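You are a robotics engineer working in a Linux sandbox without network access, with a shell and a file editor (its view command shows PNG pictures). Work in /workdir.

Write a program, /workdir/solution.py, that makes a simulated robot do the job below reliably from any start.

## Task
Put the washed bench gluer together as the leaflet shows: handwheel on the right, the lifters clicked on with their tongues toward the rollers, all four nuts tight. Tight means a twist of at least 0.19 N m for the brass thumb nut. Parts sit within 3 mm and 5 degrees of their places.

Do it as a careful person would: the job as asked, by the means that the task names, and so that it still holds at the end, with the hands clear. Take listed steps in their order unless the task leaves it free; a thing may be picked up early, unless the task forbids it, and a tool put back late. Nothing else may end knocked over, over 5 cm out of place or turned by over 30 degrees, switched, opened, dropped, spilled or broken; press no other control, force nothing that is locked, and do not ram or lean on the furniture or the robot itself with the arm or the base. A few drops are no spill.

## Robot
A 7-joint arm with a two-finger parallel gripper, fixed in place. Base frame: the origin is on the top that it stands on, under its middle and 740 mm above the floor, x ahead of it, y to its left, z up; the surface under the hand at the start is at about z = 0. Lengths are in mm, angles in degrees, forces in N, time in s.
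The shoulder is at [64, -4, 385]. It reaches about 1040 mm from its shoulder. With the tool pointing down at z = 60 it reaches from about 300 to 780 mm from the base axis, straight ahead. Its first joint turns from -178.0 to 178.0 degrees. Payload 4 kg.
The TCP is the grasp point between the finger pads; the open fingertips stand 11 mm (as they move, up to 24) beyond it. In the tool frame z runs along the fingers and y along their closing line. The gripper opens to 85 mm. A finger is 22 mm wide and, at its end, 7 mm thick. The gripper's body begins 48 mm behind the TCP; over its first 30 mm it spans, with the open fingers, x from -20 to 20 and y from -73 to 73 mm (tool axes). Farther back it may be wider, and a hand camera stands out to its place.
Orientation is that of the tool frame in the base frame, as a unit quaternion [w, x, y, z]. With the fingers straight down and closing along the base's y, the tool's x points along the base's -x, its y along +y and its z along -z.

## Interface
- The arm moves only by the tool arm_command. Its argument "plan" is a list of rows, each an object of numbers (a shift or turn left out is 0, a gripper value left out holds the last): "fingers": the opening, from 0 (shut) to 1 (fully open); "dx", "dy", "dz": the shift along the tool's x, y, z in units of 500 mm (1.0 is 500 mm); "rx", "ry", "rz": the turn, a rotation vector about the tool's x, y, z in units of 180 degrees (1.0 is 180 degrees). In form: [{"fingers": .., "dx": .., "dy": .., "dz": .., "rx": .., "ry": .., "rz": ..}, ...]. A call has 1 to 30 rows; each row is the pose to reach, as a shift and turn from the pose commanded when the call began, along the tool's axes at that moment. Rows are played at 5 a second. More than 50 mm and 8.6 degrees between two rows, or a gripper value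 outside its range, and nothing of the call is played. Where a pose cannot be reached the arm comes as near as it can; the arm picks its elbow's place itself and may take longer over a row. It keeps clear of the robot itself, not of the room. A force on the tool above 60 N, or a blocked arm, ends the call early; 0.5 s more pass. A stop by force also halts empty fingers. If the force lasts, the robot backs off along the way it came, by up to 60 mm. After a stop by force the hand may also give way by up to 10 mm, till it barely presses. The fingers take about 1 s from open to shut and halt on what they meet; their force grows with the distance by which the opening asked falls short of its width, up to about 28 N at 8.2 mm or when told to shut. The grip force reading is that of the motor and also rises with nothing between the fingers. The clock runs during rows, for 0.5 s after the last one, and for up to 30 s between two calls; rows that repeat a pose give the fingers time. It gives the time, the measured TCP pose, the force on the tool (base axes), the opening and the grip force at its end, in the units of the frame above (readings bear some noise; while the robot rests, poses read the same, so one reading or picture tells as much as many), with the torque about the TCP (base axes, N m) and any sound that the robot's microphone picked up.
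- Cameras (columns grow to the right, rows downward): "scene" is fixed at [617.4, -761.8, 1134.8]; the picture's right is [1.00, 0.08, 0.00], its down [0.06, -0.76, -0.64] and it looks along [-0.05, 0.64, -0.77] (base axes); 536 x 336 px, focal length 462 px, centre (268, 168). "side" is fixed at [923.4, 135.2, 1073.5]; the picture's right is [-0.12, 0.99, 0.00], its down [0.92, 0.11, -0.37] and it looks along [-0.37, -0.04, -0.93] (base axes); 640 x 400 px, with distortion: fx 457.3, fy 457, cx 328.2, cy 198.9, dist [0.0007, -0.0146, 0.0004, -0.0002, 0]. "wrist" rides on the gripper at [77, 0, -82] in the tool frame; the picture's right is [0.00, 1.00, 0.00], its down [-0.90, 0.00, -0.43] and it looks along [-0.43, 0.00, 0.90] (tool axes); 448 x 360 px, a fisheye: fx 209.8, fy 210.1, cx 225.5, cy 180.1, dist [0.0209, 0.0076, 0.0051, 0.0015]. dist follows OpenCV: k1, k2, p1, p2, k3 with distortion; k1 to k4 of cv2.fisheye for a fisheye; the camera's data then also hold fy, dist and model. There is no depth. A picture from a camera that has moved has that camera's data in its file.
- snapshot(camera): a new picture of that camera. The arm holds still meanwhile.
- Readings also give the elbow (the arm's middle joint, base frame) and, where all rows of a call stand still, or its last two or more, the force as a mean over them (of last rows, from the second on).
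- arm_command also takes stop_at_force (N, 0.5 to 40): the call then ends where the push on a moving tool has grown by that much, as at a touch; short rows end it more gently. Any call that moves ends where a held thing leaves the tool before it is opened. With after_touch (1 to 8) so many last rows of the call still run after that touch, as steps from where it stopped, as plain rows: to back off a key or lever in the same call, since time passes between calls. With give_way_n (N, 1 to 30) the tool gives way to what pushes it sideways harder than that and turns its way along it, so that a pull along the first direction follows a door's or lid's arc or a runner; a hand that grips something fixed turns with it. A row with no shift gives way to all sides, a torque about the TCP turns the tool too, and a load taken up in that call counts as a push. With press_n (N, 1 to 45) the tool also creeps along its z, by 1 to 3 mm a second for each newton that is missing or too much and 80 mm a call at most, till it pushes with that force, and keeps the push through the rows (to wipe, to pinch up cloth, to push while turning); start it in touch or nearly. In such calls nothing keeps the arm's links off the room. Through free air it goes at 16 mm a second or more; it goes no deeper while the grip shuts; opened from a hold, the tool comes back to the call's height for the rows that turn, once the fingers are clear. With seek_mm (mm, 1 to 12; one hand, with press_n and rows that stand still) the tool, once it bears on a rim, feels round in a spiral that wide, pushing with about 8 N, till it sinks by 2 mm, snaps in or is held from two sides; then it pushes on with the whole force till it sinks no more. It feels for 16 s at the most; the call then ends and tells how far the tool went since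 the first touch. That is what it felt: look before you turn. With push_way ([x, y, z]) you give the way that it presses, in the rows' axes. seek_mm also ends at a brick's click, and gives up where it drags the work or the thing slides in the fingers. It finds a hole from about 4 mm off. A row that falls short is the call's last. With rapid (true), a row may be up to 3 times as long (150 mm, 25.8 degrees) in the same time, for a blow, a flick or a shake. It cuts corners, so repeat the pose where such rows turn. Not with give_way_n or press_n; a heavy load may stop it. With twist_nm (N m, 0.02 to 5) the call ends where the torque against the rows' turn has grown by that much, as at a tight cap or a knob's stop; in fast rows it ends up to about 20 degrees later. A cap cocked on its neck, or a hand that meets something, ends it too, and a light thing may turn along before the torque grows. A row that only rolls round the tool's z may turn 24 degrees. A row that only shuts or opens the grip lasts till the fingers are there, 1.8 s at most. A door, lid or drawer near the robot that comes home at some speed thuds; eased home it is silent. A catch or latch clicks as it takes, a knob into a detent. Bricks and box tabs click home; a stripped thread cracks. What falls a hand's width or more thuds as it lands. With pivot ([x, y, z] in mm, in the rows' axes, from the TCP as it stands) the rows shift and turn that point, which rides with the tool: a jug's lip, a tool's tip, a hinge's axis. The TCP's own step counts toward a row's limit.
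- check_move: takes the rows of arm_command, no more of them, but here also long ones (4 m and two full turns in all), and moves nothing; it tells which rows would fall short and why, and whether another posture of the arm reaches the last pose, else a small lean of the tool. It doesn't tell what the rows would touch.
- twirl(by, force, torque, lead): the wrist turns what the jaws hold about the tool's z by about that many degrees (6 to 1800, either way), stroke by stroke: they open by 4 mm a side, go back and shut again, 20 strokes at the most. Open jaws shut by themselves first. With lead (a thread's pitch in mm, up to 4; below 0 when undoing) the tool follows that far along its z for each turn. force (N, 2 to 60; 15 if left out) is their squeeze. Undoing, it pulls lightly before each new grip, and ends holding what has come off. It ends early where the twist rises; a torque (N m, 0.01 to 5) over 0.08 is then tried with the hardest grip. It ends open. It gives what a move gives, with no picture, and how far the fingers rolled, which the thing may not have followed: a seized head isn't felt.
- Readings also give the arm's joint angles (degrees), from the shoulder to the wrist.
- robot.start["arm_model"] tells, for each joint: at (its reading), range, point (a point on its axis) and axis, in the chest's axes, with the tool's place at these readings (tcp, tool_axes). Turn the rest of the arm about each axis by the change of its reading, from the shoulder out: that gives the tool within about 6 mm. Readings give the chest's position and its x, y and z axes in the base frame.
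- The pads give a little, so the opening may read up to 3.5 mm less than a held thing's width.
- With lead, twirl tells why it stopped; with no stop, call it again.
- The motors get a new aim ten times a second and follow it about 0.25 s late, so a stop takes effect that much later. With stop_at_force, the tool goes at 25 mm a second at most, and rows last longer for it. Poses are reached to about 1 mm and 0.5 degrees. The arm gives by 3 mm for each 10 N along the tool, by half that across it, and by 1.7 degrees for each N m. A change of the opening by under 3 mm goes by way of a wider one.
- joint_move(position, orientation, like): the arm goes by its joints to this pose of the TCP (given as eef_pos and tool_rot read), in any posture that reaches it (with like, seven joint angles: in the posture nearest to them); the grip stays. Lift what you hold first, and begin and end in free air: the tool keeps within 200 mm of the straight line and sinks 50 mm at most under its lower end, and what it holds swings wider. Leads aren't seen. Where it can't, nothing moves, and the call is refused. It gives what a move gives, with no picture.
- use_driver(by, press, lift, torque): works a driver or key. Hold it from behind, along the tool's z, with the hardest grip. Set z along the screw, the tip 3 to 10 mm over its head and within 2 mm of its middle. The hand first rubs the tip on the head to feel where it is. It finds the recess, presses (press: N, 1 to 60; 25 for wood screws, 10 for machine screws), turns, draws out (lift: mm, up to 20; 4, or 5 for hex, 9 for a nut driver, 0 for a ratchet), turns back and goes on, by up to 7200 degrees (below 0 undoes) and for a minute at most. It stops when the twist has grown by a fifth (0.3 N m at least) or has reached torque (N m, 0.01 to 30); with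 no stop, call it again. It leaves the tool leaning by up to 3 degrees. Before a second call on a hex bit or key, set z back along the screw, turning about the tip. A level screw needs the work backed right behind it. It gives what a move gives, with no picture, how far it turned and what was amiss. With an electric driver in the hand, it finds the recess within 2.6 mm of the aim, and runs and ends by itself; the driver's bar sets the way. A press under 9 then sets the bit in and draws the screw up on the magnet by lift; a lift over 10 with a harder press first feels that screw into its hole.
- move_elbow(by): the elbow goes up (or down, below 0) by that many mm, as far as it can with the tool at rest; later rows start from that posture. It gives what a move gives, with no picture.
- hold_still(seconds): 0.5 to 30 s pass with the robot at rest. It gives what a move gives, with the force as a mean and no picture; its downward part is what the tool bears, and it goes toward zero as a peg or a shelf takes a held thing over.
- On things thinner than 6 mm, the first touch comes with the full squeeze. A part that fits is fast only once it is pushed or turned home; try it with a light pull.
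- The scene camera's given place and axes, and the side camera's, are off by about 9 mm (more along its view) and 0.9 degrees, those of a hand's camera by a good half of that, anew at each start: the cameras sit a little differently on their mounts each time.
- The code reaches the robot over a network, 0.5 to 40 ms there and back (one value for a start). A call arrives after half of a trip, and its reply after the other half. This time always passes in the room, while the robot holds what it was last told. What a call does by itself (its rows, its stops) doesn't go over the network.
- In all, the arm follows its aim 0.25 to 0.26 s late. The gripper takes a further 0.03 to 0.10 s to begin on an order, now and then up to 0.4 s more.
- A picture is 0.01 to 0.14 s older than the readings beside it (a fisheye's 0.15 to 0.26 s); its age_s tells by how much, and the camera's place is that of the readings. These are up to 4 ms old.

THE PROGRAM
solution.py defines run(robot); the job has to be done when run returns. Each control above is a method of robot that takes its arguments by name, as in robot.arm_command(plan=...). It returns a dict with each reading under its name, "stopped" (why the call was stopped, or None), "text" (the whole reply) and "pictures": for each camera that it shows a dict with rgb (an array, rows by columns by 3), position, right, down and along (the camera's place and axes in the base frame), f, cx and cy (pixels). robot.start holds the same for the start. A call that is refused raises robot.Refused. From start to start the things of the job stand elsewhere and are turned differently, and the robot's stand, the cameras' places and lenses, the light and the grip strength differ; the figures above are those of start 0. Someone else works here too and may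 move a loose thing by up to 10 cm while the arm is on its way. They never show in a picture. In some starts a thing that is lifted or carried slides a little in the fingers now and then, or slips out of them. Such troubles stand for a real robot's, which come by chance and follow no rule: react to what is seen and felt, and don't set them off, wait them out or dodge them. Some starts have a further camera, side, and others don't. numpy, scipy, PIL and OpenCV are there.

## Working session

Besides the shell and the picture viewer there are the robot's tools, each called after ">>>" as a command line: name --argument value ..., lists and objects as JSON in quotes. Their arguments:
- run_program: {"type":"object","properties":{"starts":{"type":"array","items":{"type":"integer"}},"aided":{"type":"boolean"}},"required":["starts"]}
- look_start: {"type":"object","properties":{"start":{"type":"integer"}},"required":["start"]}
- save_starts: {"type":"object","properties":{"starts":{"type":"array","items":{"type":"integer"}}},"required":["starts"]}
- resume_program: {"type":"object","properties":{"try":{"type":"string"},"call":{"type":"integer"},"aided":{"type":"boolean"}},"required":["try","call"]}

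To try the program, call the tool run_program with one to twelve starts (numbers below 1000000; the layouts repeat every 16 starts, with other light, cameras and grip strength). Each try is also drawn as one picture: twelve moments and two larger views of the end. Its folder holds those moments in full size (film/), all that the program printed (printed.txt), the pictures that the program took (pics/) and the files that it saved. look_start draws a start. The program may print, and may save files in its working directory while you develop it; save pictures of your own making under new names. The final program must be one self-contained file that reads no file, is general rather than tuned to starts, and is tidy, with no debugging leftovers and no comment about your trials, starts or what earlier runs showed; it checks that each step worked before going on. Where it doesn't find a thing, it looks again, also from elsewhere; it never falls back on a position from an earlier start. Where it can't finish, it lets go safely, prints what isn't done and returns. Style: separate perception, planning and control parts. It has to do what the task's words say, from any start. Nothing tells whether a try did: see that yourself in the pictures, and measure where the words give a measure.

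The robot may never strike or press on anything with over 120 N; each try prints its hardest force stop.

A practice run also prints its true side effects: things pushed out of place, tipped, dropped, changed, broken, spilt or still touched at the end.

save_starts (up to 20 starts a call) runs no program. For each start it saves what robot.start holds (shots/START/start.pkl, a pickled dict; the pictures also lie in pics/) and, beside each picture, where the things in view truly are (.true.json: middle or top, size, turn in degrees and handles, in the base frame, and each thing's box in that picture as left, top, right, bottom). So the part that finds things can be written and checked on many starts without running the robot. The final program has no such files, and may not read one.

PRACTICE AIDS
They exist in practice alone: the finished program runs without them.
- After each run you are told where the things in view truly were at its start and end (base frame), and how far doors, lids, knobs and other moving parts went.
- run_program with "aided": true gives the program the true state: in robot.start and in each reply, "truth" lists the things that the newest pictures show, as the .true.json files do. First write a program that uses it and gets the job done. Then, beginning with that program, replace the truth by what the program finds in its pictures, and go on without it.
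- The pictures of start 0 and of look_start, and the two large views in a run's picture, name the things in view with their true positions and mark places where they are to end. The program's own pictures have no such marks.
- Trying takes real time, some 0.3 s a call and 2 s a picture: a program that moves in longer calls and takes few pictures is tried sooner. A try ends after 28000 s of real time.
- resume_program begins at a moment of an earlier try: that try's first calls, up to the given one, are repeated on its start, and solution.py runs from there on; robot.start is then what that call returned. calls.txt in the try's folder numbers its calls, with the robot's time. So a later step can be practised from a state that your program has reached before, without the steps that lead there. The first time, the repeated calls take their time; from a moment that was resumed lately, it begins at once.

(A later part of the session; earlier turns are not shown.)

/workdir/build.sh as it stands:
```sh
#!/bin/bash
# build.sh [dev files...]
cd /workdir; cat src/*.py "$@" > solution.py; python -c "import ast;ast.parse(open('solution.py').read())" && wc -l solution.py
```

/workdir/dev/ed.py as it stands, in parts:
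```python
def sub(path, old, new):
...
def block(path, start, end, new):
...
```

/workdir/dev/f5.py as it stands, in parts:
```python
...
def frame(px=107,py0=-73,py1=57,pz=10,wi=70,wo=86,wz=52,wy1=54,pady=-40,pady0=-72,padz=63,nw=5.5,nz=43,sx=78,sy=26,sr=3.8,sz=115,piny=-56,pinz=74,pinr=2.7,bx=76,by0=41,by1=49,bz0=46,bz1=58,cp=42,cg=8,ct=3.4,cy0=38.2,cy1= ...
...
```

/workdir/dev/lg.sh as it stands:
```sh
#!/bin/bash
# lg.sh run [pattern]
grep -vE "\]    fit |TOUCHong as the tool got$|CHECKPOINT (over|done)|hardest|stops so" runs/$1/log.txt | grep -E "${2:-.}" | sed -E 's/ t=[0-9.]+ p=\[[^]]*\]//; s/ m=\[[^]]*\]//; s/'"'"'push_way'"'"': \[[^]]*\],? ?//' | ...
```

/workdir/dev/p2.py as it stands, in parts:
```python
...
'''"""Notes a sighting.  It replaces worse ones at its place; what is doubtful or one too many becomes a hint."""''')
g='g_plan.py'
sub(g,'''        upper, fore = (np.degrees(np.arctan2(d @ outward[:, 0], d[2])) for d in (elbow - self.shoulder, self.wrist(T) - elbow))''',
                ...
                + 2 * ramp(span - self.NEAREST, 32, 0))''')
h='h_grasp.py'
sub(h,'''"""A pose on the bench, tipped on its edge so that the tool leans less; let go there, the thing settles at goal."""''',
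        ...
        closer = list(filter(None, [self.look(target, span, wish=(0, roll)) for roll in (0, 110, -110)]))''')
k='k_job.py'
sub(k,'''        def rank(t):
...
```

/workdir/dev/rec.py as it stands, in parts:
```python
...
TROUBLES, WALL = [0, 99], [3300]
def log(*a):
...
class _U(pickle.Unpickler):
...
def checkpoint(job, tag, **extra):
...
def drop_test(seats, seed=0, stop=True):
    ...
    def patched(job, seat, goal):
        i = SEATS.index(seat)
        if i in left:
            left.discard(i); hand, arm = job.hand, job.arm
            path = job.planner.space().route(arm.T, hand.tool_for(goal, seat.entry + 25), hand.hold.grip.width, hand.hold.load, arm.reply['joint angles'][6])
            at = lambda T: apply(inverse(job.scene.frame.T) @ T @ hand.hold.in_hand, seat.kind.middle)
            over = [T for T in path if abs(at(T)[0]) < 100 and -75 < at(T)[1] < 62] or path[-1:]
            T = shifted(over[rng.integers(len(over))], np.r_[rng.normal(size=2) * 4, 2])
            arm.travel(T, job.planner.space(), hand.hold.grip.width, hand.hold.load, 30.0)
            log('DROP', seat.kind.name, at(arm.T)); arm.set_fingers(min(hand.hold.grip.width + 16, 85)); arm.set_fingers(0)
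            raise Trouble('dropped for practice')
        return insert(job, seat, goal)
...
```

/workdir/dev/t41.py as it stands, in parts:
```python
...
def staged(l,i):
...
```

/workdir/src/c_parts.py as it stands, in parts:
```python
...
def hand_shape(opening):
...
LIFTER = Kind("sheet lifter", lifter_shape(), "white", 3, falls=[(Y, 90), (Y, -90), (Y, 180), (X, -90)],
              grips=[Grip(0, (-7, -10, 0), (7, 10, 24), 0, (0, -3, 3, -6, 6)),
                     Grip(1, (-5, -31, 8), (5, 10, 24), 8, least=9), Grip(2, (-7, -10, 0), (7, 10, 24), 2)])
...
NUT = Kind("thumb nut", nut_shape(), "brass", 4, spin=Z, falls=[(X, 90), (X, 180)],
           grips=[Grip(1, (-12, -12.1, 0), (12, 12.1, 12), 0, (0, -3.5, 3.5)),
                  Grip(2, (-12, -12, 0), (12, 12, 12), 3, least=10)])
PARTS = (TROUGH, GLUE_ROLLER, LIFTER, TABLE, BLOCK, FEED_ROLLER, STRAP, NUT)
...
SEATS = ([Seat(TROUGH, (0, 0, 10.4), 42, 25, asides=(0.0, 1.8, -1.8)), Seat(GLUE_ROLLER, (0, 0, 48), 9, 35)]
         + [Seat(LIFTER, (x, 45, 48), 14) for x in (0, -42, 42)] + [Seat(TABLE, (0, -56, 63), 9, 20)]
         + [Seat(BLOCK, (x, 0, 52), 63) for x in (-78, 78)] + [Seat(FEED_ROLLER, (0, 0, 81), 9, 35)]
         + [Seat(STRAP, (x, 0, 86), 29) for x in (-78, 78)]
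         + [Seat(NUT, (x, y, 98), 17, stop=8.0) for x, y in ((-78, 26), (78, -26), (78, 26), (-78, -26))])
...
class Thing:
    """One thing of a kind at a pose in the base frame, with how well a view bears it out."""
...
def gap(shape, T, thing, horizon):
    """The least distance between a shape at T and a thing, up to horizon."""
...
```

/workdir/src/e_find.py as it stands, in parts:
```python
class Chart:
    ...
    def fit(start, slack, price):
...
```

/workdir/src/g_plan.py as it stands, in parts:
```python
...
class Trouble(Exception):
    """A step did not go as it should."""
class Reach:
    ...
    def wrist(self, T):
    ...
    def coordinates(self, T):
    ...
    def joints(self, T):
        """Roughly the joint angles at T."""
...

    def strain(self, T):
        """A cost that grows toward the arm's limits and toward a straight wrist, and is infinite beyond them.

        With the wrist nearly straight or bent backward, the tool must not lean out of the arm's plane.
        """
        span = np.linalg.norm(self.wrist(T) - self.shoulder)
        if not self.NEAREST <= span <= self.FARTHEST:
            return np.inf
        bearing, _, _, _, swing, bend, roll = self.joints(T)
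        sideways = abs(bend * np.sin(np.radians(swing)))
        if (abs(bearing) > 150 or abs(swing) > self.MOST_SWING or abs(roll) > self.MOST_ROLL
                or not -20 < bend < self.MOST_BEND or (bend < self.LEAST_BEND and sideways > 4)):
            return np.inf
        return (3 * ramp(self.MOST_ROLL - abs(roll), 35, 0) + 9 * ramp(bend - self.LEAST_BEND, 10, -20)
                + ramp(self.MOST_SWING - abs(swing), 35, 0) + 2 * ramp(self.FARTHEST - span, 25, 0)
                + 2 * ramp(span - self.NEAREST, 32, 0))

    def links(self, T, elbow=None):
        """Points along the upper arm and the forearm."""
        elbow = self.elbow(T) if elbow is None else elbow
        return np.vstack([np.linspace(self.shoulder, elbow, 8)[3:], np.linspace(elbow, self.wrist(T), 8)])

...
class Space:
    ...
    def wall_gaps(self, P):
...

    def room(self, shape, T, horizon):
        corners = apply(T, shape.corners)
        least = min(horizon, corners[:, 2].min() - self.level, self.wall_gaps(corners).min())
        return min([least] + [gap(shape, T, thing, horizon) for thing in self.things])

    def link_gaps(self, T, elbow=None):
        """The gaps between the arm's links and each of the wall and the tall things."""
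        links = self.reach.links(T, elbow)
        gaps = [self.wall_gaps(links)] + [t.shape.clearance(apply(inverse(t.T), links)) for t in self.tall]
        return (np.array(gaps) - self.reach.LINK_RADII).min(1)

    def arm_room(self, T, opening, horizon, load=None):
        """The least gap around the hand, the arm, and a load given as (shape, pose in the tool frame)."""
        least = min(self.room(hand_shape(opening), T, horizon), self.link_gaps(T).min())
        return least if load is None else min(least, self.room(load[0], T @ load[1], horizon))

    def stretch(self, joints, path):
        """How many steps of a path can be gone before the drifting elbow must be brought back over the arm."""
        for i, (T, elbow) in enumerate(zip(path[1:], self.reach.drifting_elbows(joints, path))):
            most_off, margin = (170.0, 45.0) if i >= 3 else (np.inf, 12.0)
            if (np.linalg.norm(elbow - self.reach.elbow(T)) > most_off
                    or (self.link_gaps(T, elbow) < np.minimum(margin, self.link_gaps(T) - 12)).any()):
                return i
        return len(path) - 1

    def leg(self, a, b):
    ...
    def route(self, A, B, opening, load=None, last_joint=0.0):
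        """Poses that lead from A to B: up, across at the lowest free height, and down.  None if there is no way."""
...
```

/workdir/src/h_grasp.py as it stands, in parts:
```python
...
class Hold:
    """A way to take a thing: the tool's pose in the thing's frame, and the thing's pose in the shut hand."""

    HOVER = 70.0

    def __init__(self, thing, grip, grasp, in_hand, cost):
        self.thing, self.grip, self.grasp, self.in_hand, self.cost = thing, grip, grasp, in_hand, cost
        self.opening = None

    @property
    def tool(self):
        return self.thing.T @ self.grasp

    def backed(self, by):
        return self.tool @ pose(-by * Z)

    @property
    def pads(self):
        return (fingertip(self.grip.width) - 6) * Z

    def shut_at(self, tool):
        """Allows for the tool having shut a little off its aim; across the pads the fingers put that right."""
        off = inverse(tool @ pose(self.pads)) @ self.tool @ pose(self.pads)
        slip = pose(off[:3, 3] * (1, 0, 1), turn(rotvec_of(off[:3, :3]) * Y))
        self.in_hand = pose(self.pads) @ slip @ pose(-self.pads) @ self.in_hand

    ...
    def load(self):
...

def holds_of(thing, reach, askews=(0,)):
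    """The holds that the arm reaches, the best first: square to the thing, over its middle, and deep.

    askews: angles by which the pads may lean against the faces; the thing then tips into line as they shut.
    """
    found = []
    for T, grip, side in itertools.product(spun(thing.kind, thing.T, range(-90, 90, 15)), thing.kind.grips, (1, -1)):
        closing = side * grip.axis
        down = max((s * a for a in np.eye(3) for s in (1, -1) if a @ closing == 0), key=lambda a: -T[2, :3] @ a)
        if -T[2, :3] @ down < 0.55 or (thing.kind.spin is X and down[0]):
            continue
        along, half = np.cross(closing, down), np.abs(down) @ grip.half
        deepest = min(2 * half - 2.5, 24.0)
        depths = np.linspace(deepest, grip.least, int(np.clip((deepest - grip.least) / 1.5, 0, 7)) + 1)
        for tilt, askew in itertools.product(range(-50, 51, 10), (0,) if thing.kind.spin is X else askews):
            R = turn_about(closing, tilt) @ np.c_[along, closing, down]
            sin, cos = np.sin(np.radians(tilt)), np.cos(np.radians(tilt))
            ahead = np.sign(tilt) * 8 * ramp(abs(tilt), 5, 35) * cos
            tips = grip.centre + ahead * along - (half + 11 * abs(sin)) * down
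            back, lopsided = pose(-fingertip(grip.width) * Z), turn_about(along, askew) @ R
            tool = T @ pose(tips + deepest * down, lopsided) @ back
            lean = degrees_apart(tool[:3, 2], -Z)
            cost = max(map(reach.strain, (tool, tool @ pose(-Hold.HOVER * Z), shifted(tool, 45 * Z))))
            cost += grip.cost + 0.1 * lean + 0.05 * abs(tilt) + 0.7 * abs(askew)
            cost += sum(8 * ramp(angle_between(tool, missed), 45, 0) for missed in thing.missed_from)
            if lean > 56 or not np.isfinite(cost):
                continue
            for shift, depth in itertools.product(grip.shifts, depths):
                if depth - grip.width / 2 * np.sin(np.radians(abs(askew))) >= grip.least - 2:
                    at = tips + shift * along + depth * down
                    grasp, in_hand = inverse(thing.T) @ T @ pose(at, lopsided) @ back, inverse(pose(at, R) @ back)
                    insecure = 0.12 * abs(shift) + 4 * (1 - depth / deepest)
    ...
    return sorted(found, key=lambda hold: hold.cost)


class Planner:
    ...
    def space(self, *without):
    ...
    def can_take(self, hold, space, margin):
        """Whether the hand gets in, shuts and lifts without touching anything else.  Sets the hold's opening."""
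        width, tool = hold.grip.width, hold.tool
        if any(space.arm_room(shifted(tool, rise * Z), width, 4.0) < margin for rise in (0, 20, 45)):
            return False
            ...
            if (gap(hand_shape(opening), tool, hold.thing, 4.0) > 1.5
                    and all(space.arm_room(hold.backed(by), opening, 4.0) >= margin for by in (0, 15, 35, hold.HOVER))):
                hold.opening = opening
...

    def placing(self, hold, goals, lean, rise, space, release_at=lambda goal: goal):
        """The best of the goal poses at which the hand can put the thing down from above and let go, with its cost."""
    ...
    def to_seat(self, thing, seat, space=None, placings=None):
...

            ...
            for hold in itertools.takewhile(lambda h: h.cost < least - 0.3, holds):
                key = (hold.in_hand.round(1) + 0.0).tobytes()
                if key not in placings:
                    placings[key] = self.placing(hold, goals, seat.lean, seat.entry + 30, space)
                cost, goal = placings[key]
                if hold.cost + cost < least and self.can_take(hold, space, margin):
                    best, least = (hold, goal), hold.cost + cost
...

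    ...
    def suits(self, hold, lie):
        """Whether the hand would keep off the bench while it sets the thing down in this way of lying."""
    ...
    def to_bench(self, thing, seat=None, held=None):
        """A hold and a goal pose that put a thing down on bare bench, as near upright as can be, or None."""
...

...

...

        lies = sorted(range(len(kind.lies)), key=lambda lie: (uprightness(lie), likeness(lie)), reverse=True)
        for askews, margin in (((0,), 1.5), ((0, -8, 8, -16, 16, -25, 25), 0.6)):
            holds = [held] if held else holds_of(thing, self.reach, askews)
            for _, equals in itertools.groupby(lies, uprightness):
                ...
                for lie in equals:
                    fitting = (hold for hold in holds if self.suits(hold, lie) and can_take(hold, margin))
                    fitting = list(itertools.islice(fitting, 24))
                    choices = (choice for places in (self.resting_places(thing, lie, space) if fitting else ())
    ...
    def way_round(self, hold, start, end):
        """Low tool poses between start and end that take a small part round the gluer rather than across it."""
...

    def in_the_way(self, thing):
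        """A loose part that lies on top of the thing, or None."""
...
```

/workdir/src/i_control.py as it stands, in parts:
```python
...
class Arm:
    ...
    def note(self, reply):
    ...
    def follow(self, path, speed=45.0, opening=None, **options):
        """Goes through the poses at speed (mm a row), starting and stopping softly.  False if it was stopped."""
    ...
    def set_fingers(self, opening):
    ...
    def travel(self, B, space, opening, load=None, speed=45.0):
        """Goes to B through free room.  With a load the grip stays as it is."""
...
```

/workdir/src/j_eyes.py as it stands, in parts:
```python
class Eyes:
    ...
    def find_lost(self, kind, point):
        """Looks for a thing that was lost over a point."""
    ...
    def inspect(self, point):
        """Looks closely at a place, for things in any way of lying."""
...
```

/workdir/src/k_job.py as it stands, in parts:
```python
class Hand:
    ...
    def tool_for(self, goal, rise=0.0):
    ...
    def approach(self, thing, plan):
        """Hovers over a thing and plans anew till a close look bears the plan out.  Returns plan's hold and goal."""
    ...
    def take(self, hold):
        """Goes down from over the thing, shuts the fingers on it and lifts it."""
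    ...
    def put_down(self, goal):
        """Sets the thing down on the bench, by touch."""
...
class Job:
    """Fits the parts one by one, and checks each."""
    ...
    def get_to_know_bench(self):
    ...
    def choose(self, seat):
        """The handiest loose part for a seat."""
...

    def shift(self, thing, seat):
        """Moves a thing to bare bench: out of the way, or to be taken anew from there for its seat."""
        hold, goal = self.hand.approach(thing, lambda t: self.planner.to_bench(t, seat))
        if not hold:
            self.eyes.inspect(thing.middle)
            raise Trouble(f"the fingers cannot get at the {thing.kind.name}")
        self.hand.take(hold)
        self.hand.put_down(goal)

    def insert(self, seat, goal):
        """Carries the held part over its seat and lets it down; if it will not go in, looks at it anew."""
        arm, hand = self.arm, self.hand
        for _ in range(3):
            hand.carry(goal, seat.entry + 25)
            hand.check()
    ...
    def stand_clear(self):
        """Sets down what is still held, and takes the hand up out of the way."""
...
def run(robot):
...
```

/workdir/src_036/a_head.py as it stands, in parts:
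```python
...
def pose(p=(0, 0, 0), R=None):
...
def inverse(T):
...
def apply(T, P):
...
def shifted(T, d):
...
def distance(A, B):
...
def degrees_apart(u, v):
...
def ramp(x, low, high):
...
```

```bash
sleep 200; cat /tmp/a.txt /tmp/b.txt | grep -E "^( +FAIL )?1[2-5] "; pgrep -f t41.py; cd /workdir/dev; cat > p3.py <<'E'
from ed import *
block('g_plan.py','    def strain(','    def links(','''    def strain(self, T, bold=False):
        """A cost that grows toward the arm's limits and toward a straight wrist, and is infinite beyond them.

        With the wrist nearly straight or bent backward, a lean out of the arm's plane swings the elbow about;
        only bold plans accept that.
        """
        span = np.linalg.norm(self.wrist(T) - self.shoulder)
        if not self.NEAREST <= span <= self.FARTHEST:
            return np.inf
        bearing, _, _, _, swing, bend, roll = self.joints(T)
        sideways, awkward = abs(bend * np.sin(np.radians(swing))), 0.0
        if bend < -20 or (bend < self.LEAST_BEND and sideways > 4) or abs(swing) > self.MOST_SWING:
            awkward = 10 + 0.3 * sideways if bold and abs(bend) < 60 else np.inf
            swing, roll = 0.0, np.degrees(self.coordinates(T)[5])
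        if abs(bearing) > 150 or abs(roll) > self.MOST_ROLL or bend > self.MOST_BEND:
            return np.inf
        return (awkward + 3 * ramp(self.MOST_ROLL - abs(roll), 35, 0) + 9 * ramp(bend - self.LEAST_BEND, 10, -20)
                + ramp(self.MOST_SWING - abs(swing), 35, 0) + 2 * ramp(self.FARTHEST - span, 25, 0)
                + 2 * ramp(span - self.NEAREST, 32, 0))

''')
h='h_grasp.py'
sub(h,'''def holds_of(thing, reach, askews=(0,)):
    """The holds that the arm reaches, the best first: square to the thing, over its middle, and deep.

    askews: angles by which the pads may lean against the faces; the thing then tips into line as they shut.
    """
    found = []
''','''def holds_of(thing, reach, askews=(0,), bold=False):
    """The holds that the arm reaches, the best first: square to the thing, over its middle, and deep.

    askews: angles by which the pads may lean against the faces; the thing then tips into line as they shut.
    bold: also holds by the pads' edges, in finer steps of tilt, and with an awkward wrist.
    """
    found, tilts, asides = [], range(-50, 51, 5 if bold else 10), (0, -6, 6) if bold else (0,)
''')
sub(h,'itertools.product(range(-50, 51, 10), (0,)','itertools.product(tilts, (0,)')
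sub(h,'''            cost = max(map(reach.strain, (tool, tool @ pose(-Hold.HOVER * Z), shifted(tool, 45 * Z))))''',
'''            cost = max(reach.strain(U, bold) for U in (tool, tool @ pose(-Hold.HOVER * Z), shifted(tool, 45 * Z)))''')
sub(h,'''            for shift, depth in itertools.product(grip.shifts, depths):''','''            for shift, depth in itertools.product({s + aside for s in grip.shifts for aside in asides}, depths):''')
sub(h,'''        for askews, margin in (((0,), 1.5), ((0, -8, 8, -16, 16, -25, 25), 0.6)):
            holds = [held] if held else holds_of(thing, self.reach, askews)''','''        askew = (0, -8, 8, -16, 16, -25, 25)
        for askews, bold, margin in (((0,), False, 1.5), (askew, False, 0.6), (askew[:5], True, 0.6)):
            holds = [held] if held else holds_of(thing, self.reach, askews, bold)''')
E
python p3.py; cat > t42.py <<'E'
from t41 import *
for f in sorted(glob.glob('/tmp/fail_*'))[int(sys.argv[1])::2]:
    l,i,T=pickle.load(open(f,'rb')); job,_=staged(l,i); sc,pl=job.scene,job.planner; seat=SEATS[i]; t=Thing(seat.kind,T); sc.loose.append(t); t0=time.time()
    ch=pl.to_bench(t,seat); d=time.time()-t0
    info=ch and (round(ch[0].grip.width),round(degrees_apart(ch[0].tool[:3,2],-Z)),pl.reach.joints(ch[0].tool)[4:].round(),round(ch[0].cost))
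    print(f[10:-4],t.kind.name,T[2,:3].round(),apply(inverse(sc.frame.T),t.middle)[:2].round(),info,round(d),[(o.kind.name,round(gap(t.shape,t.T,o,60))) for o in sc.loose+sc.fixed if o is not t and gap(t.shape,t.T,o,60)<40],flush=True)
E
pgrep -f t41.py || ( (timeout 340 python t42.py 0 > /tmp/c.txt 2>&1 &); timeout 340 python t42.py 1; sleep 5; cat /tmp/c.txt )
```

```text
12 0:.g.2 1:ggg. 2:.1.2 3:23.2 4:...2 5:.g.. 6:.1.g 7:..1. 8:g..g 9:...g 10:..11 11:.... 12:1..1 13:1.12 97
14 0:gg.g 1:1..g 2:...3 3:1g22 4:2111 5:gg.g 6:.12. 7:2.2g 8:g.g. 9:22.. 10:1.12 11:21.1 12:.112 13:...1 14:2..1 171
   FAIL 13 13 2 thumb nut lie 0 [315. 239.] [101.  71.] n 0 [('frame', 1), ('glue trough', 32), ('glue roller', 37), ('sheet lifter', 40)]
13 0:ggg1 1:..gg 2:2122 3:2..2 4:2.1g 5:ggg. 6:..2. 7:2222 8:.gg. 9:.2.. 10:..11 11:2.1. 12:1.11 13:.1X2 14:1.11 302
   FAIL 15 4 0 sheet lifter lie 4 [575. 160.] [135. -84.] n 0 [('frame', 12), ('feed table', 1), ('thumb nut', 24)]
15 0:.gg. 1:1ggg 2:21.. 3:2gg1 4:X1.. 5:..gg 6:.... 7:g1.. 8:g... 9:g22. 10:1g1. 11:.... 12:112. 13:1..1 99
11_11_1 thumb nut [0. 0. 1.] [97. 70.] (24, 5, array([ 11., -12.,  16.]), 10) 154 [('frame', 1)]
13_13_2 thumb nut [0. 0. 1.] [101.  71.] (24, 30, array([-77.,  30.,   2.]), 6) 135 [('frame', 1)]
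2_8_3 feed roller [0. 0. 1.] [-157.   26.] (24, 0, array([-0., 44., 44.]), 3) 8 [('roller rest', 7), ('frame', 23), ('leaflet', 36)]
3_10_2 top strap [0. 0. 1.] [125.  31.] (16, 50, array([39., 55., -6.]), 17) 27 [('frame', 2)]
11_10_3 top strap [0. 0. 1.] [122. -27.] (70, 20, array([-58., -22., 168.]), 32) 30 [('thumb nut', 4), ('frame', 5)]
11_2_3 sheet lifter [1. 0. 0.] [ 2. 98.] None 16 [('bearing block', 15), ('frame', 20)]
15_4_0 sheet lifter [ 0. -1.  0.] [135. -84.] (24, 10, array([ -20.,   26., -103.]), 7) 48 [('feed table', 1), ('thumb nut', 24), ('frame', 12)]
3_10_1 top strap [-1.  0.  0.] [129.  15.] (70, 5, array([-18., -14., -44.]), 28) 8 [('frame', 2)]
4_2_1 sheet lifter [-1.  0.  0.] [-37.  84.] None 13 [('bearing block', 4), ('bearing block', 10), ('frame', 4)]
4_2_3 sheet lifter [0. 0. 1.] [-23.  96.] (14, 0, array([-0., 16., 86.]), 4) 28 [('bearing block', 1), ('bearing block', 1), ('frame', 15)]
4_4_2 sheet lifter [1. 0. 0.] [-121.    5.] (41, 30, array([ 71., -32.,  17.]), 41) 3 [('frame', 3)]
5_3_2 sheet lifter [1. 0. 0.] [-122.   24.] (24, 9, array([ 25., -13., -47.]), 32) 8 [('roller rest', 3), ('frame', 5)]
6_9_1 top strap [0. 0. 1.] [-134.   49.] (70, 10, array([ -5.,  52., -19.]), 5) 27 [('roller rest', 2), ('frame', 16)]
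9_8_0 feed roller [0. 0. 1.] [-158.   15.] (24, 0, array([-0., 46., 26.]), 3) 10 [('roller rest', 6), ('frame', 8)]
```

```bash
cd /workdir/dev; cat /tmp/c.txt | tail -4; cat > p4.py <<'E'
from ed import *
h='h_grasp.py'
sub(h,'''    @property
    def load(self):
        return self.thing.shape, self.in_hand
''','''    @property
    def load(self):
        return self.thing.shape, self.in_hand

    @functools.cached_property
    def key(self):
        """The same for all holds that leave the thing at the same pose in the hand."""
        return (self.in_hand.round(1) + 0.0).tobytes()
''')
sub(h,'''                key = (hold.in_hand.round(1) + 0.0).tobytes()
                if key not in placings:
                    placings[key] = self.placing(hold, goals, seat.lean, seat.entry + 30, space)
                cost, goal = placings[key]
''','''                if hold.key not in placings:
                    placings[hold.key] = self.placing(hold, goals, seat.lean, seat.entry + 30, space)
                cost, goal = placings[hold.key]
''')
sub(h,'''                    fitting = (hold for hold in holds if self.suits(hold, lie) and can_take(hold, margin))
''','''                    suits = functools.cache(lambda key: self.suits(samples[key], lie))
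                    fitting = (hold for hold in holds if suits(hold.key) and can_take(hold, margin))
''')
sub(h,'''holds_of(thing, self.reach, askews, bold)
''','''holds_of(thing, self.reach, askews, bold)
            samples = {hold.key: hold for hold in holds}
''')
sub(h,'''    def in_the_way(self, thing):''','''    def neighbours(self, thing):
        """The loose parts that crowd a thing, the nearest first."""
        gaps = {t: gap(thing.shape, thing.T, t, 70.0) for t in self.scene.loose if t is not thing and t.kind in PARTS}
        return sorted((t for t in gaps if gaps[t] < 70.0), key=gaps.get)

    def in_the_way(self, thing):''')
block('k_job.py','    def shift(','    def insert(','''    def shift(self, thing, seat):
        """Moves a thing to bare bench: out of the way, or to be taken anew from there for its seat.

        If the fingers cannot get at it, a part that crowds it is moved instead.
        """
        for part in [thing] + self.planner.neighbours(thing):
            hold, goal = self.hand.approach(part, lambda t: self.planner.to_bench(t, seat if t is thing else None))
            if hold:
                self.hand.take(hold)
                return self.hand.put_down(goal)
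        self.eyes.inspect(thing.middle)
        raise Trouble(f"the fingers cannot get at the {thing.kind.name}")

''')
E
python p4.py; sed -i 's/^    ch=pl.to_bench(t,seat); d=/    ch=pl.to_bench(t,seat)\n    for nb in [] if ch else pl.neighbours(t):\n        c2=pl.to_bench(nb); print("  neighbour",nb.kind.name,bool(c2))\n        if c2: nb.T=c2[1]; ch=pl.to_bench(t,seat)\n        if ch: break\n    d=/' t42.py;  (timeout 500 python t42.py 0 > /tmp/c.txt 2>&1 &); timeout 500 python t42.py 1; while pgrep -f t42.py >/dev/null; do sleep 3; done; cat /tmp/c.txt
```

```text
4_4_2 sheet lifter [1. 0. 0.] [-121.    5.] (41, 30, array([ 71., -32.,  17.]), 41) 3 [('frame', 3)]
5_3_2 sheet lifter [1. 0. 0.] [-122.   24.] (24, 9, array([ 25., -13., -47.]), 32) 8 [('roller rest', 3), ('frame', 5)]
6_9_1 top strap [0. 0. 1.] [-134.   49.] (70, 10, array([ -5.,  52., -19.]), 5) 27 [('roller rest', 2), ('frame', 16)]
9_8_0 feed roller [0. 0. 1.] [-158.   15.] (24, 0, array([-0., 46., 26.]), 3) 10 [('roller rest', 6), ('frame', 8)]
11_11_1 thumb nut [0. 0. 1.] [97. 70.] (24, 5, array([ 11., -12.,  16.]), 10) 153 [('frame', 1)]
13_13_2 thumb nut [0. 0. 1.] [101.  71.] (24, 30, array([-77.,  30.,   2.]), 6) 132 [('frame', 1)]
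2_8_3 feed roller [0. 0. 1.] [-157.   26.] (24, 0, array([-0., 44., 44.]), 3) 8 [('roller rest', 7), ('frame', 23), ('leaflet', 36)]
3_10_2 top strap [0. 0. 1.] [125.  31.] (16, 50, array([39., 55., -6.]), 17) 29 [('frame', 2)]
  neighbour bearing block True
  neighbour bearing block True
4_2_2 sheet lifter [1. 0. 0.] [-26.  87.] (24, 10, array([-20.,  26., -40.]), 4) 34 [('frame', 7)]
  neighbour bearing block True
4_3_1 sheet lifter [0. 0. 1.] [-42.  66.] (14, 30, array([33., 47., 26.]), 5) 133 [('bearing block', 24), ('frame', 4)]
5_3_1 sheet lifter [-0.  0. -1.] [-46.  96.] (14, 10, array([24., 22., 42.]), 3) 1 [('frame', 14)]
11_10_3 top strap [0. 0. 1.] [122. -27.] (70, 20, array([-58., -22., 168.]), 32) 28 [('thumb nut', 4), ('frame', 5)]
  neighbour bearing block True
11_2_3 sheet lifter [1. 0. 0.] [ 2. 98.] (24, 20, array([30., 33., 25.]), 5) 21 [('frame', 20)]
15_4_0 sheet lifter [ 0. -1.  0.] [135. -84.] (24, 10, array([ -20.,   26., -103.]), 7) 52 [('feed table', 1), ('thumb nut', 24), ('frame', 12)]
3_10_1 top strap [-1.  0.  0.] [129.  15.] (70, 5, array([-18., -14., -44.]), 28) 10 [('frame', 2)]
  neighbour bearing block True
4_2_1 sheet lifter [-1.  0.  0.] [-37.  84.] (24, 10, array([23., 24., 44.]), 4) 19 [('bearing block', 10), ('frame', 4)]
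4_2_3 sheet lifter [0. 0. 1.] [-23.  96.] (14, 0, array([-0., 16., 86.]), 4) 30 [('bearing block', 1), ('bearing block', 1), ('frame', 15)]
4_4_2 sheet lifter [1. 0. 0.] [-121.    5.] (41, 30, array([ 71., -32.,  17.]), 41) 3 [('frame', 3)]
5_3_2 sheet lifter [1. 0. 0.] [-122.   24.] (24, 9, array([ 25., -13., -47.]), 32) 10 [('roller rest', 3), ('frame', 5)]
6_9_1 top strap [0. 0. 1.] [-134.   49.] (70, 10, array([ -5.,  52., -19.]), 5) 29 [('roller rest', 2), ('frame', 16)]
9_8_0 feed roller [0. 0. 1.] [-158.   15.] (24, 0, array([-0., 46., 26.]), 3) 9 [('roller rest', 6), ('frame', 8)]
```

```bash
cd /workdir/dev; pgrep -af "t4[0-9].py"; grep -n "def neighbours\|def key\|bold" ../src/*.py | cut -c1-140; cat > t43.py <<'E'
from t41 import *
import cProfile,pstats
l,i,T=pickle.load(open('/tmp/fail_13_13_2.pkl','rb')); job,_=staged(l,i); sc,pl=job.scene,job.planner; seat=SEATS[i]; t=Thing(seat.kind,T); sc.loose.append(t)
cProfile.run('pl.to_bench(t,seat)','/tmp/prof'); pstats.Stats('/tmp/prof').sort_stats('cumtime').print_stats(16)
E
timeout 500 python t43.py | cut -c1-150 | tail -22
```

```text
../src/g_plan.py:67:    def strain(self, T, bold=False):
../src/g_plan.py:71:        only bold plans accept that.
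../src/g_plan.py:79:            awkward = 10 + 0.3 * sideways if bold and abs(bend) < 60 else np.inf
../src/h_grasp.py:59:    def key(self):
../src/h_grasp.py:64:def holds_of(thing, reach, askews=(0,), bold=False):
../src/h_grasp.py:68:    bold: also holds by the pads' edges, in finer steps of tilt, and with an awkward wrist.
../src/h_grasp.py:70:    found, tilts, asides = [], range(-50, 51, 5 if bold else 10), (0, -6, 6) if bold else (0,)
../src/h_grasp.py:87:            cost = max(reach.strain(U, bold) for U in (tool, tool @ pose(-Hold.HOVER * Z), shifted(tool, 45 * Z)))
../src/h_grasp.py:227:        for askews, bold, margin in (((0,), False, 1.5), (askew, False, 0.6), (askew[:5], True, 0.6)):
../src/h_grasp.py:228:            holds = [held] if held else holds_of(thing, self.reach, askews, bold)
../src/h_grasp.py:302:    def neighbours(self, thing):
   Ordered by: cumulative time
   List reduced from 217 to 16 due to restriction <16>

   ncalls  tottime  percall  cumtime  percall filename:lineno(function)
        1    0.000    0.000  166.527  166.527 {built-in method builtins.exec}
        1    0.042    0.042  166.527  166.527 <string>:1(<module>)
        1    0.036    0.036  166.485  166.485 /workdir/src/h_grasp.py:209(to_bench)
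       31    0.259    0.008  159.154    5.134 /workdir/src/h_grasp.py:234(<genexpr>)
    16840    0.039    0.000  156.449    0.009 {built-in method builtins.any}
    14095    0.084    0.000  156.230    0.011 /workdir/src/h_grasp.py:212(<lambda>)
    14150    0.208    0.000  156.208    0.011 /workdir/src/h_grasp.py:112(can_take)
    14445    0.132    0.000  155.604    0.011 /workdir/src/g_plan.py:135(arm_room)
    28376    0.167    0.000  155.152    0.005 /workdir/src/h_grasp.py:115(<genexpr>)
    14445    0.602    0.000  149.523    0.010 /workdir/src/g_plan.py:124(room)
   289000   14.223    0.000  148.549    0.001 /workdir/src/c_parts.py:211(gap)
   222790   19.720    0.000  104.502    0.000 /workdir/src/b_shape.py:107(clearance)
  2099372   92.251    0.000   92.251    0.000 {method 'reduce' of 'numpy.ufunc' objects}
   388807    0.442    0.000   74.345    0.000 {method 'max' of 'numpy.ndarray' objects}
   605519   10.536    0.000   10.733    0.000 /workdir/src/a_head.py:53(apply)
```

```bash
cd /workdir/dev; grep -n "\.room(" ../src/*.py | cut -c1-120; cat > p5b.py <<'E'
from ed import *
block('g_plan.py','    def room(','    def link_gaps','')
block('g_plan.py','    def arm_room(','    def stretch','''    def gaps(self, T, opening, horizon, load=None):
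        """The gaps around the hand, a load given as (shape, pose in the tool frame), and the arm."""
        for shape, at in [(hand_shape(opening), T)] + ([(load[0], T @ load[1])] if load else []):
            corners = apply(at, shape.corners)
            yield min(corners[:, 2].min() - self.level, self.wall_gaps(corners).min())
            yield from (gap(shape, at, thing, horizon) for thing in self.things)
        yield self.link_gaps(T).min()

    def arm_room(self, T, opening, horizon, load=None):
        return min(horizon, *self.gaps(T, opening, horizon, load))

    def admits(self, T, opening, margin):
        return all(g >= margin for g in self.gaps(T, opening, margin + 1.0))

''')
h='h_grasp.py'
sub(h,'if any(space.arm_room(shifted(tool, rise * Z), width, 4.0) < margin for rise in (0, 20, 45)):','if not all(space.admits(shifted(tool, rise * Z), width, margin) for rise in (0, 20, 45)):')
sub(h,'all(space.arm_room(hold.backed(by), opening, 4.0) >= margin for by','all(space.admits(hold.backed(by), opening, margin) for by')
E
python p5b.py; (timeout 500 python t42.py 0 > /tmp/c.txt 2>&1 &); timeout 500 python t42.py 1 | cut -c1-110; while pgrep -f "python t42.py" >/dev/null; do sleep 3; done; cut -c1-110 /tmp/c.txt
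```

```text
../src/g_plan.py:137:        least = min(self.room(hand_shape(opening), T, horizon), self.link_gaps(T).min())
../src/g_plan.py:138:        return least if load is None else min(least, self.room(load[0], T @ load[1], horizon))
11_11_1 thumb nut [0. 0. 1.] [97. 70.] (24, 5, array([ 11., -12.,  16.]), 10) 51 [('frame', 1)]
13_13_2 thumb nut [0. 0. 1.] [101.  71.] (24, 30, array([-77.,  30.,   2.]), 6) 47 [('frame', 1)]
2_8_3 feed roller [0. 0. 1.] [-157.   26.] (24, 0, array([-0., 44., 44.]), 3) 7 [('roller rest', 7), ('frame',
3_10_2 top strap [0. 0. 1.] [125.  31.] (16, 50, array([39., 55., -6.]), 17) 11 [('frame', 2)]
  neighbour bearing block True
  neighbour bearing block True
4_2_2 sheet lifter [1. 0. 0.] [-26.  87.] (24, 10, array([-20.,  26., -40.]), 4) 26 [('frame', 7)]
  neighbour bearing block True
4_3_1 sheet lifter [0. 0. 1.] [-42.  66.] (14, 30, array([33., 47., 26.]), 5) 82 [('bearing block', 24), ('fra
5_3_1 sheet lifter [-0.  0. -1.] [-46.  96.] (14, 10, array([24., 22., 42.]), 3) 2 [('frame', 14)]
6_9_0 top strap [0. 0. 1.] [-130.   76.] (70, 20, array([ -4.,  69., -10.]), 8) 11 [('roller rest', 2), ('fram
9_10_3 top strap [-1.  0.  0.] [114.  -9.] (70, 10, array([  80.,    9., -139.]), 24) 6 [('thumb nut', 19), ('
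11_10_3 top strap [0. 0. 1.] [122. -27.] (70, 20, array([-58., -22., 168.]), 32) 10 [('thumb nut', 4), ('frame
  neighbour bearing block True
11_2_3 sheet lifter [1. 0. 0.] [ 2. 98.] (24, 20, array([30., 33., 25.]), 5) 17 [('frame', 20)]
15_4_0 sheet lifter [ 0. -1.  0.] [135. -84.] (24, 10, array([ -20.,   26., -103.]), 7) 39 [('feed table', 1),
3_10_1 top strap [-1.  0.  0.] [129.  15.] (70, 5, array([-18., -14., -44.]), 28) 5 [('frame', 2)]
  neighbour bearing block True
4_2_1 sheet lifter [-1.  0.  0.] [-37.  84.] (24, 10, array([23., 24., 44.]), 4) 11 [('bearing block', 10), ('
4_2_3 sheet lifter [0. 0. 1.] [-23.  96.] (14, 0, array([-0., 16., 86.]), 4) 24 [('bearing block', 1), ('beari
4_4_2 sheet lifter [1. 0. 0.] [-121.    5.] (41, 30, array([ 71., -32.,  17.]), 41) 3 [('frame', 3)]
5_3_2 sheet lifter [1. 0. 0.] [-122.   24.] (24, 9, array([ 25., -13., -47.]), 32) 6 [('roller rest', 3), ('fr
6_9_1 top strap [0. 0. 1.] [-134.   49.] (70, 10, array([ -5.,  52., -19.]), 5) 15 [('roller rest', 2), ('fram
9_8_0 feed roller [0. 0. 1.] [-158.   15.] (24, 0, array([-0., 46., 26.]), 3) 7 [('roller rest', 6), ('frame',
```

```bash
cd /workdir; cat > dev/e9.py <<'E'

@dev
def run(robot):
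    with open(glob.glob('/workdir/runs/' + CK)[0], 'rb') as f:
        h = pickle.load(f); job, extra = _U(f).load()
    robot.n = N0; job.arm.robot = robot; job.arm.note(robot.start); job.eyes.overviews = []
    seat = SEATS[len(job.scene.fitted)]
    job.scene.loose.remove(job.choose(seat))
    job.arm.follow([shifted(job.arm.T, 60 * Z)], 15.0)
    job.eyes.find_lost(seat.kind, job.arm.T[:3, 3] * (1, 1, 0))
    job.fit(seat)
    job.stand_clear()
    return f'ok {job.flaws}'
CK, N0 = '037_start48/c_*done9.pkl', 620
TROUBLES[1] = 4
E
./build.sh dev/rec.py dev/e9.py; sed -n 618,623p runs/037_start48/calls.txt | cut -c1-120
```

```text
2541 solution.py
618 865.9 s snapshot
619 866.1 s check_move
620 870.4 s arm_command
621 871.4 s hold_still
622 874.3 s arm_command
623 874.5 s check_move
```

>>> resume_program --try "037_start48" --call 620

```text
start 48: the program ran to its end; ended at 992 s after 71 calls; force stops 0; side effects: none; picture: runs/038_start48/film.png
truly, at the start (base frame, mm): glue trough middle [304.0, -152.0, 14.0], turned 72.0 degrees; brass glue roller middle [301.0, 37.0, 25.0], turned -30.0 degrees; rubber feed roller middle [236.0, 68.0, 24.0], turned -30.0 degrees; blue bearing block middle [668.0, 143.0, 17.0], turned -53.0 degrees; black top strap middle [774.0, 415.0, 6.0], turned 153.0 degrees; blue bearing block middle [717.0, 260.0, 17.0], turned -38.0 degrees; black top strap middle [588.0, 67.0, 6.0], turned 93.0 degrees; feed table middle [626.0, 447.0, 22.0], turned 53.0 degrees; brass thumb nut middle [661.0, 200.0, 6.0], turned 121.0 degrees; brass thumb nut middle [682.0, 339.0, 6.0], turned 6.0 degrees; brass thumb nut middle [805.0, 226.0, 6.0], turned 138.0 degrees; brass thumb nut middle [814.0, 496.0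, 6.0], turned 102.0 degrees; white sheet lifter middle [437.0, -10.0, 12.0], turned 97.0 degrees; white sheet lifter middle [542.0, 95.0, 12.0], turned 135.0 degrees; white sheet lifter middle [752.0, 164.0, 12.0], turned 17.0 degrees
truly, at the end (base frame, mm): glue trough middle [492.0, 194.0, 24.0], turned 45.0 degrees; brass glue roller middle [496.0, 199.0, 48.0], turned -45.0 degrees; rubber feed roller middle [492.0, 194.0, 81.0], turned -45.0 degrees; blue bearing block middle [436.0, 138.0, 69.0], turned -135.0 degrees; black top strap middle [547.0, 251.0, 92.0], turned 45.0 degrees; blue bearing block middle [548.0, 250.0, 69.0], turned -135.0 degrees; black top strap middle [437.0, 139.0, 92.0], turned -135.0 degrees; feed table middle [523.0, 164.0, 73.0], turned 45.0 degrees; brass thumb nut middle [661.0, 200.0, 6.0], turned 121.0 degrees; brass thumb nut middle [682.0, 339.0, 6.0], turned 6.0 degrees; brass thumb nut middle [805.0, 226.0, 6.0], turned 138.0 degrees; brass thumb nut middle [814.0, 496.0, 6.0], turned 102.0 degrees; white sheet lifter middle [437.0, 189.0, 60.0], turned 45.0 degrees; white sheet lifter middle [467.0, 219.0, 60.0], turned 45.0 degrees; white sheet lifter middle [497.0, 249.0, 60.0], turned 44.0 degrees; feed table rest middle [627.0, 446.0, 6.0], turned 53.0 degrees
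ok [] real 86 calls 691
```

```bash
cd /workdir; dev/lg.sh 038_start48 . 200 | head -40; grep -n "way_round" -A32 src/h_grasp.py | sed -n 1,34p >/dev/null
```

```text
[623] elbow 21 21 miss 5.78 off 88.8 room [278.19 184.36 162.4 ] q [ 16.  47. -22. 116.  27.  35.  98.]
[629] elbow 13 13 miss 5.4 off 3.03 room [246.34 151.19 183.16] q [28. 38.  2. 97. -1. 45. 73.]
[633] elbow 24 24 miss 5.22 off 122.4 room [210.32 122.26 170.73] q [ 47.  43.  42.  99. -35.  52. -41.]
[639] elbow 32 32 miss 29.67 off 66.98 room [221.58 129.66 124.88] q [ 42.  39.  23. 140.  63. -14.  47.]
[642] hover top strap [380.11 123.02   5.94] moved 0.13 0.01 score 0.93
[647] grip 16.4 15.8 off [-0.   -0.08  0.02] force 20.9
[650] held 0.8 w 16.4 force [ 0.1 -0.1 -0.8]
[653] elbow 27 27 miss 6.01 off 7.34 room [309.27 207.84 160.92] q [ -1.  47.   4. 111.  -5.  27.   9.]
[655] put down at 0.72 [-0.7  0.5 -0.8] eased 0.0 [0. 0. 1.]
[660] elbow 16 16 miss 5.46 off 66.57 room [321.83 211.46 171.72] q [-16.  43. -16. 120.  31.  21.  65.]
[663] hover top strap [439.27 -29.52   5.88] moved 1.49 0.22 score 0.96
[667] grip 70.0 69.8 off [ 0.68  0.57 -0.35] force 21.0
[670] held 0.91 w 70.0 force [-0.6  0.4  0. ]
[672] elbow 20 20 miss 9.29 off 8.26 room [235.37 140.42 133.27] q [ 35.  36.   6. 132. -18.  12.  32.]
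[674] elbow 21 21 miss 9.41 off 40.53 room [215.27 134.69 128.09] q [ 45.  60.  14.  75. -17.  46.  19.]
[676] elbow 6 6 miss 4.65 off 36.48 room [241.18 159.73 122.01] q [ 35.  62.  13.  69. -15.  50.  26.]
[678] elbow 8 8 miss 6.09 off 40.95 room [236.32 148.36 161.82] q [ 36.  47.  15.  84. -14.  50.  29.]
[680] held 0.8 w 70.0 force [-0.5  0.3 -0.3]
[683] down [0.5  0.7  0.01] []
[684] rub 0.01
[690] confirm 0.74 rise -0.37 2.06
```

```bash
cd /workdir; cat >> dev/rec.py <<'E'
def path_drops(seats, seed=0):
    """Practice: lets go of the part once per listed seat at a random point of its way."""
    rng = np.random.default_rng(seed); left = set(seats); insert = Job.insert
    def patched(job, seat, goal):
        i = SEATS.index(seat)
        if i in left:
            left.discard(i); hand, arm, pl = job.hand, job.arm, job.planner; h = hand.hold
            end = hand.tool_for(goal, seat.entry + 25)
            way = [arm.T] + (pl.way_round(h, arm.T, end) if seat.kind.shape.radius < 60 else []) + [end]
            legs = [[a] + (pl.space().route(a, b, h.grip.width, h.load, np.degrees(pl.reach.coordinates(a)[5])) or [b]) for a, b in zip(way, way[1:])]
            at = lambda T: apply(inverse(job.scene.frame.T) @ T @ h.in_hand, seat.kind.middle)
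            steps = [(k, B, (distance(A, B) + 1) * (3 if abs(at(B)[0]) < 150 and abs(at(B)[1]) < 115 else 1)) for k, leg in enumerate(legs) for A, B in zip(leg, leg[1:])]
            w = np.array([s[2] for s in steps]); k, T, _ = steps[rng.choice(len(w), p=w / w.sum())]
            for U in way[1:k + 1] + [T]: arm.travel(U, pl.space(), h.grip.width, h.load, 30.0)
            log('DROP', seat.kind.name, at(arm.T)); arm.set_fingers(min(h.grip.width + 16, 85)); arm.set_fingers(0)
            raise Trouble('dropped for practice')
        return insert(job, seat, goal)
    Job.insert = patched
E
cat > dev/e10.py <<'E'

@dev
def run(robot):
    job = Job(robot)
    job.get_to_know_bench()
    checkpoint(job, 'survey')
    s = int(os.getcwd().split('start')[-1].split('_')[0]); path_drops(DROPS(s), s + SEED)
    Job.screw_down = lambda s, nut: setattr(nut, 'T', shifted(nut.T, 7.5 * Z)); Job.tighten = lambda s: None
    for seat in SEATS:
        try: job.fit(seat)
        except (Trouble, RuntimeError) as e:
            if seat.kind not in (LIFTER, NUT) or 'wall' in str(e): raise
            job.flaws.append(f'seat {SEATS.index(seat)}: {str(e)[-60:]}'); print('SKIPPED', e)
        checkpoint(job, f'done{SEATS.index(seat)}')
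    job.stand_clear()
    return f'ok {job.flaws}'
DROPS, SEED = (lambda s: (2, 3, 4, 6, 7, 9, 10, 11, 12, 13, 14)), 0
TROUBLES[1], WALL[0] = 4, 3000
E
./build.sh dev/rec.py dev/e10.py
```

```text
2562 solution.py
```

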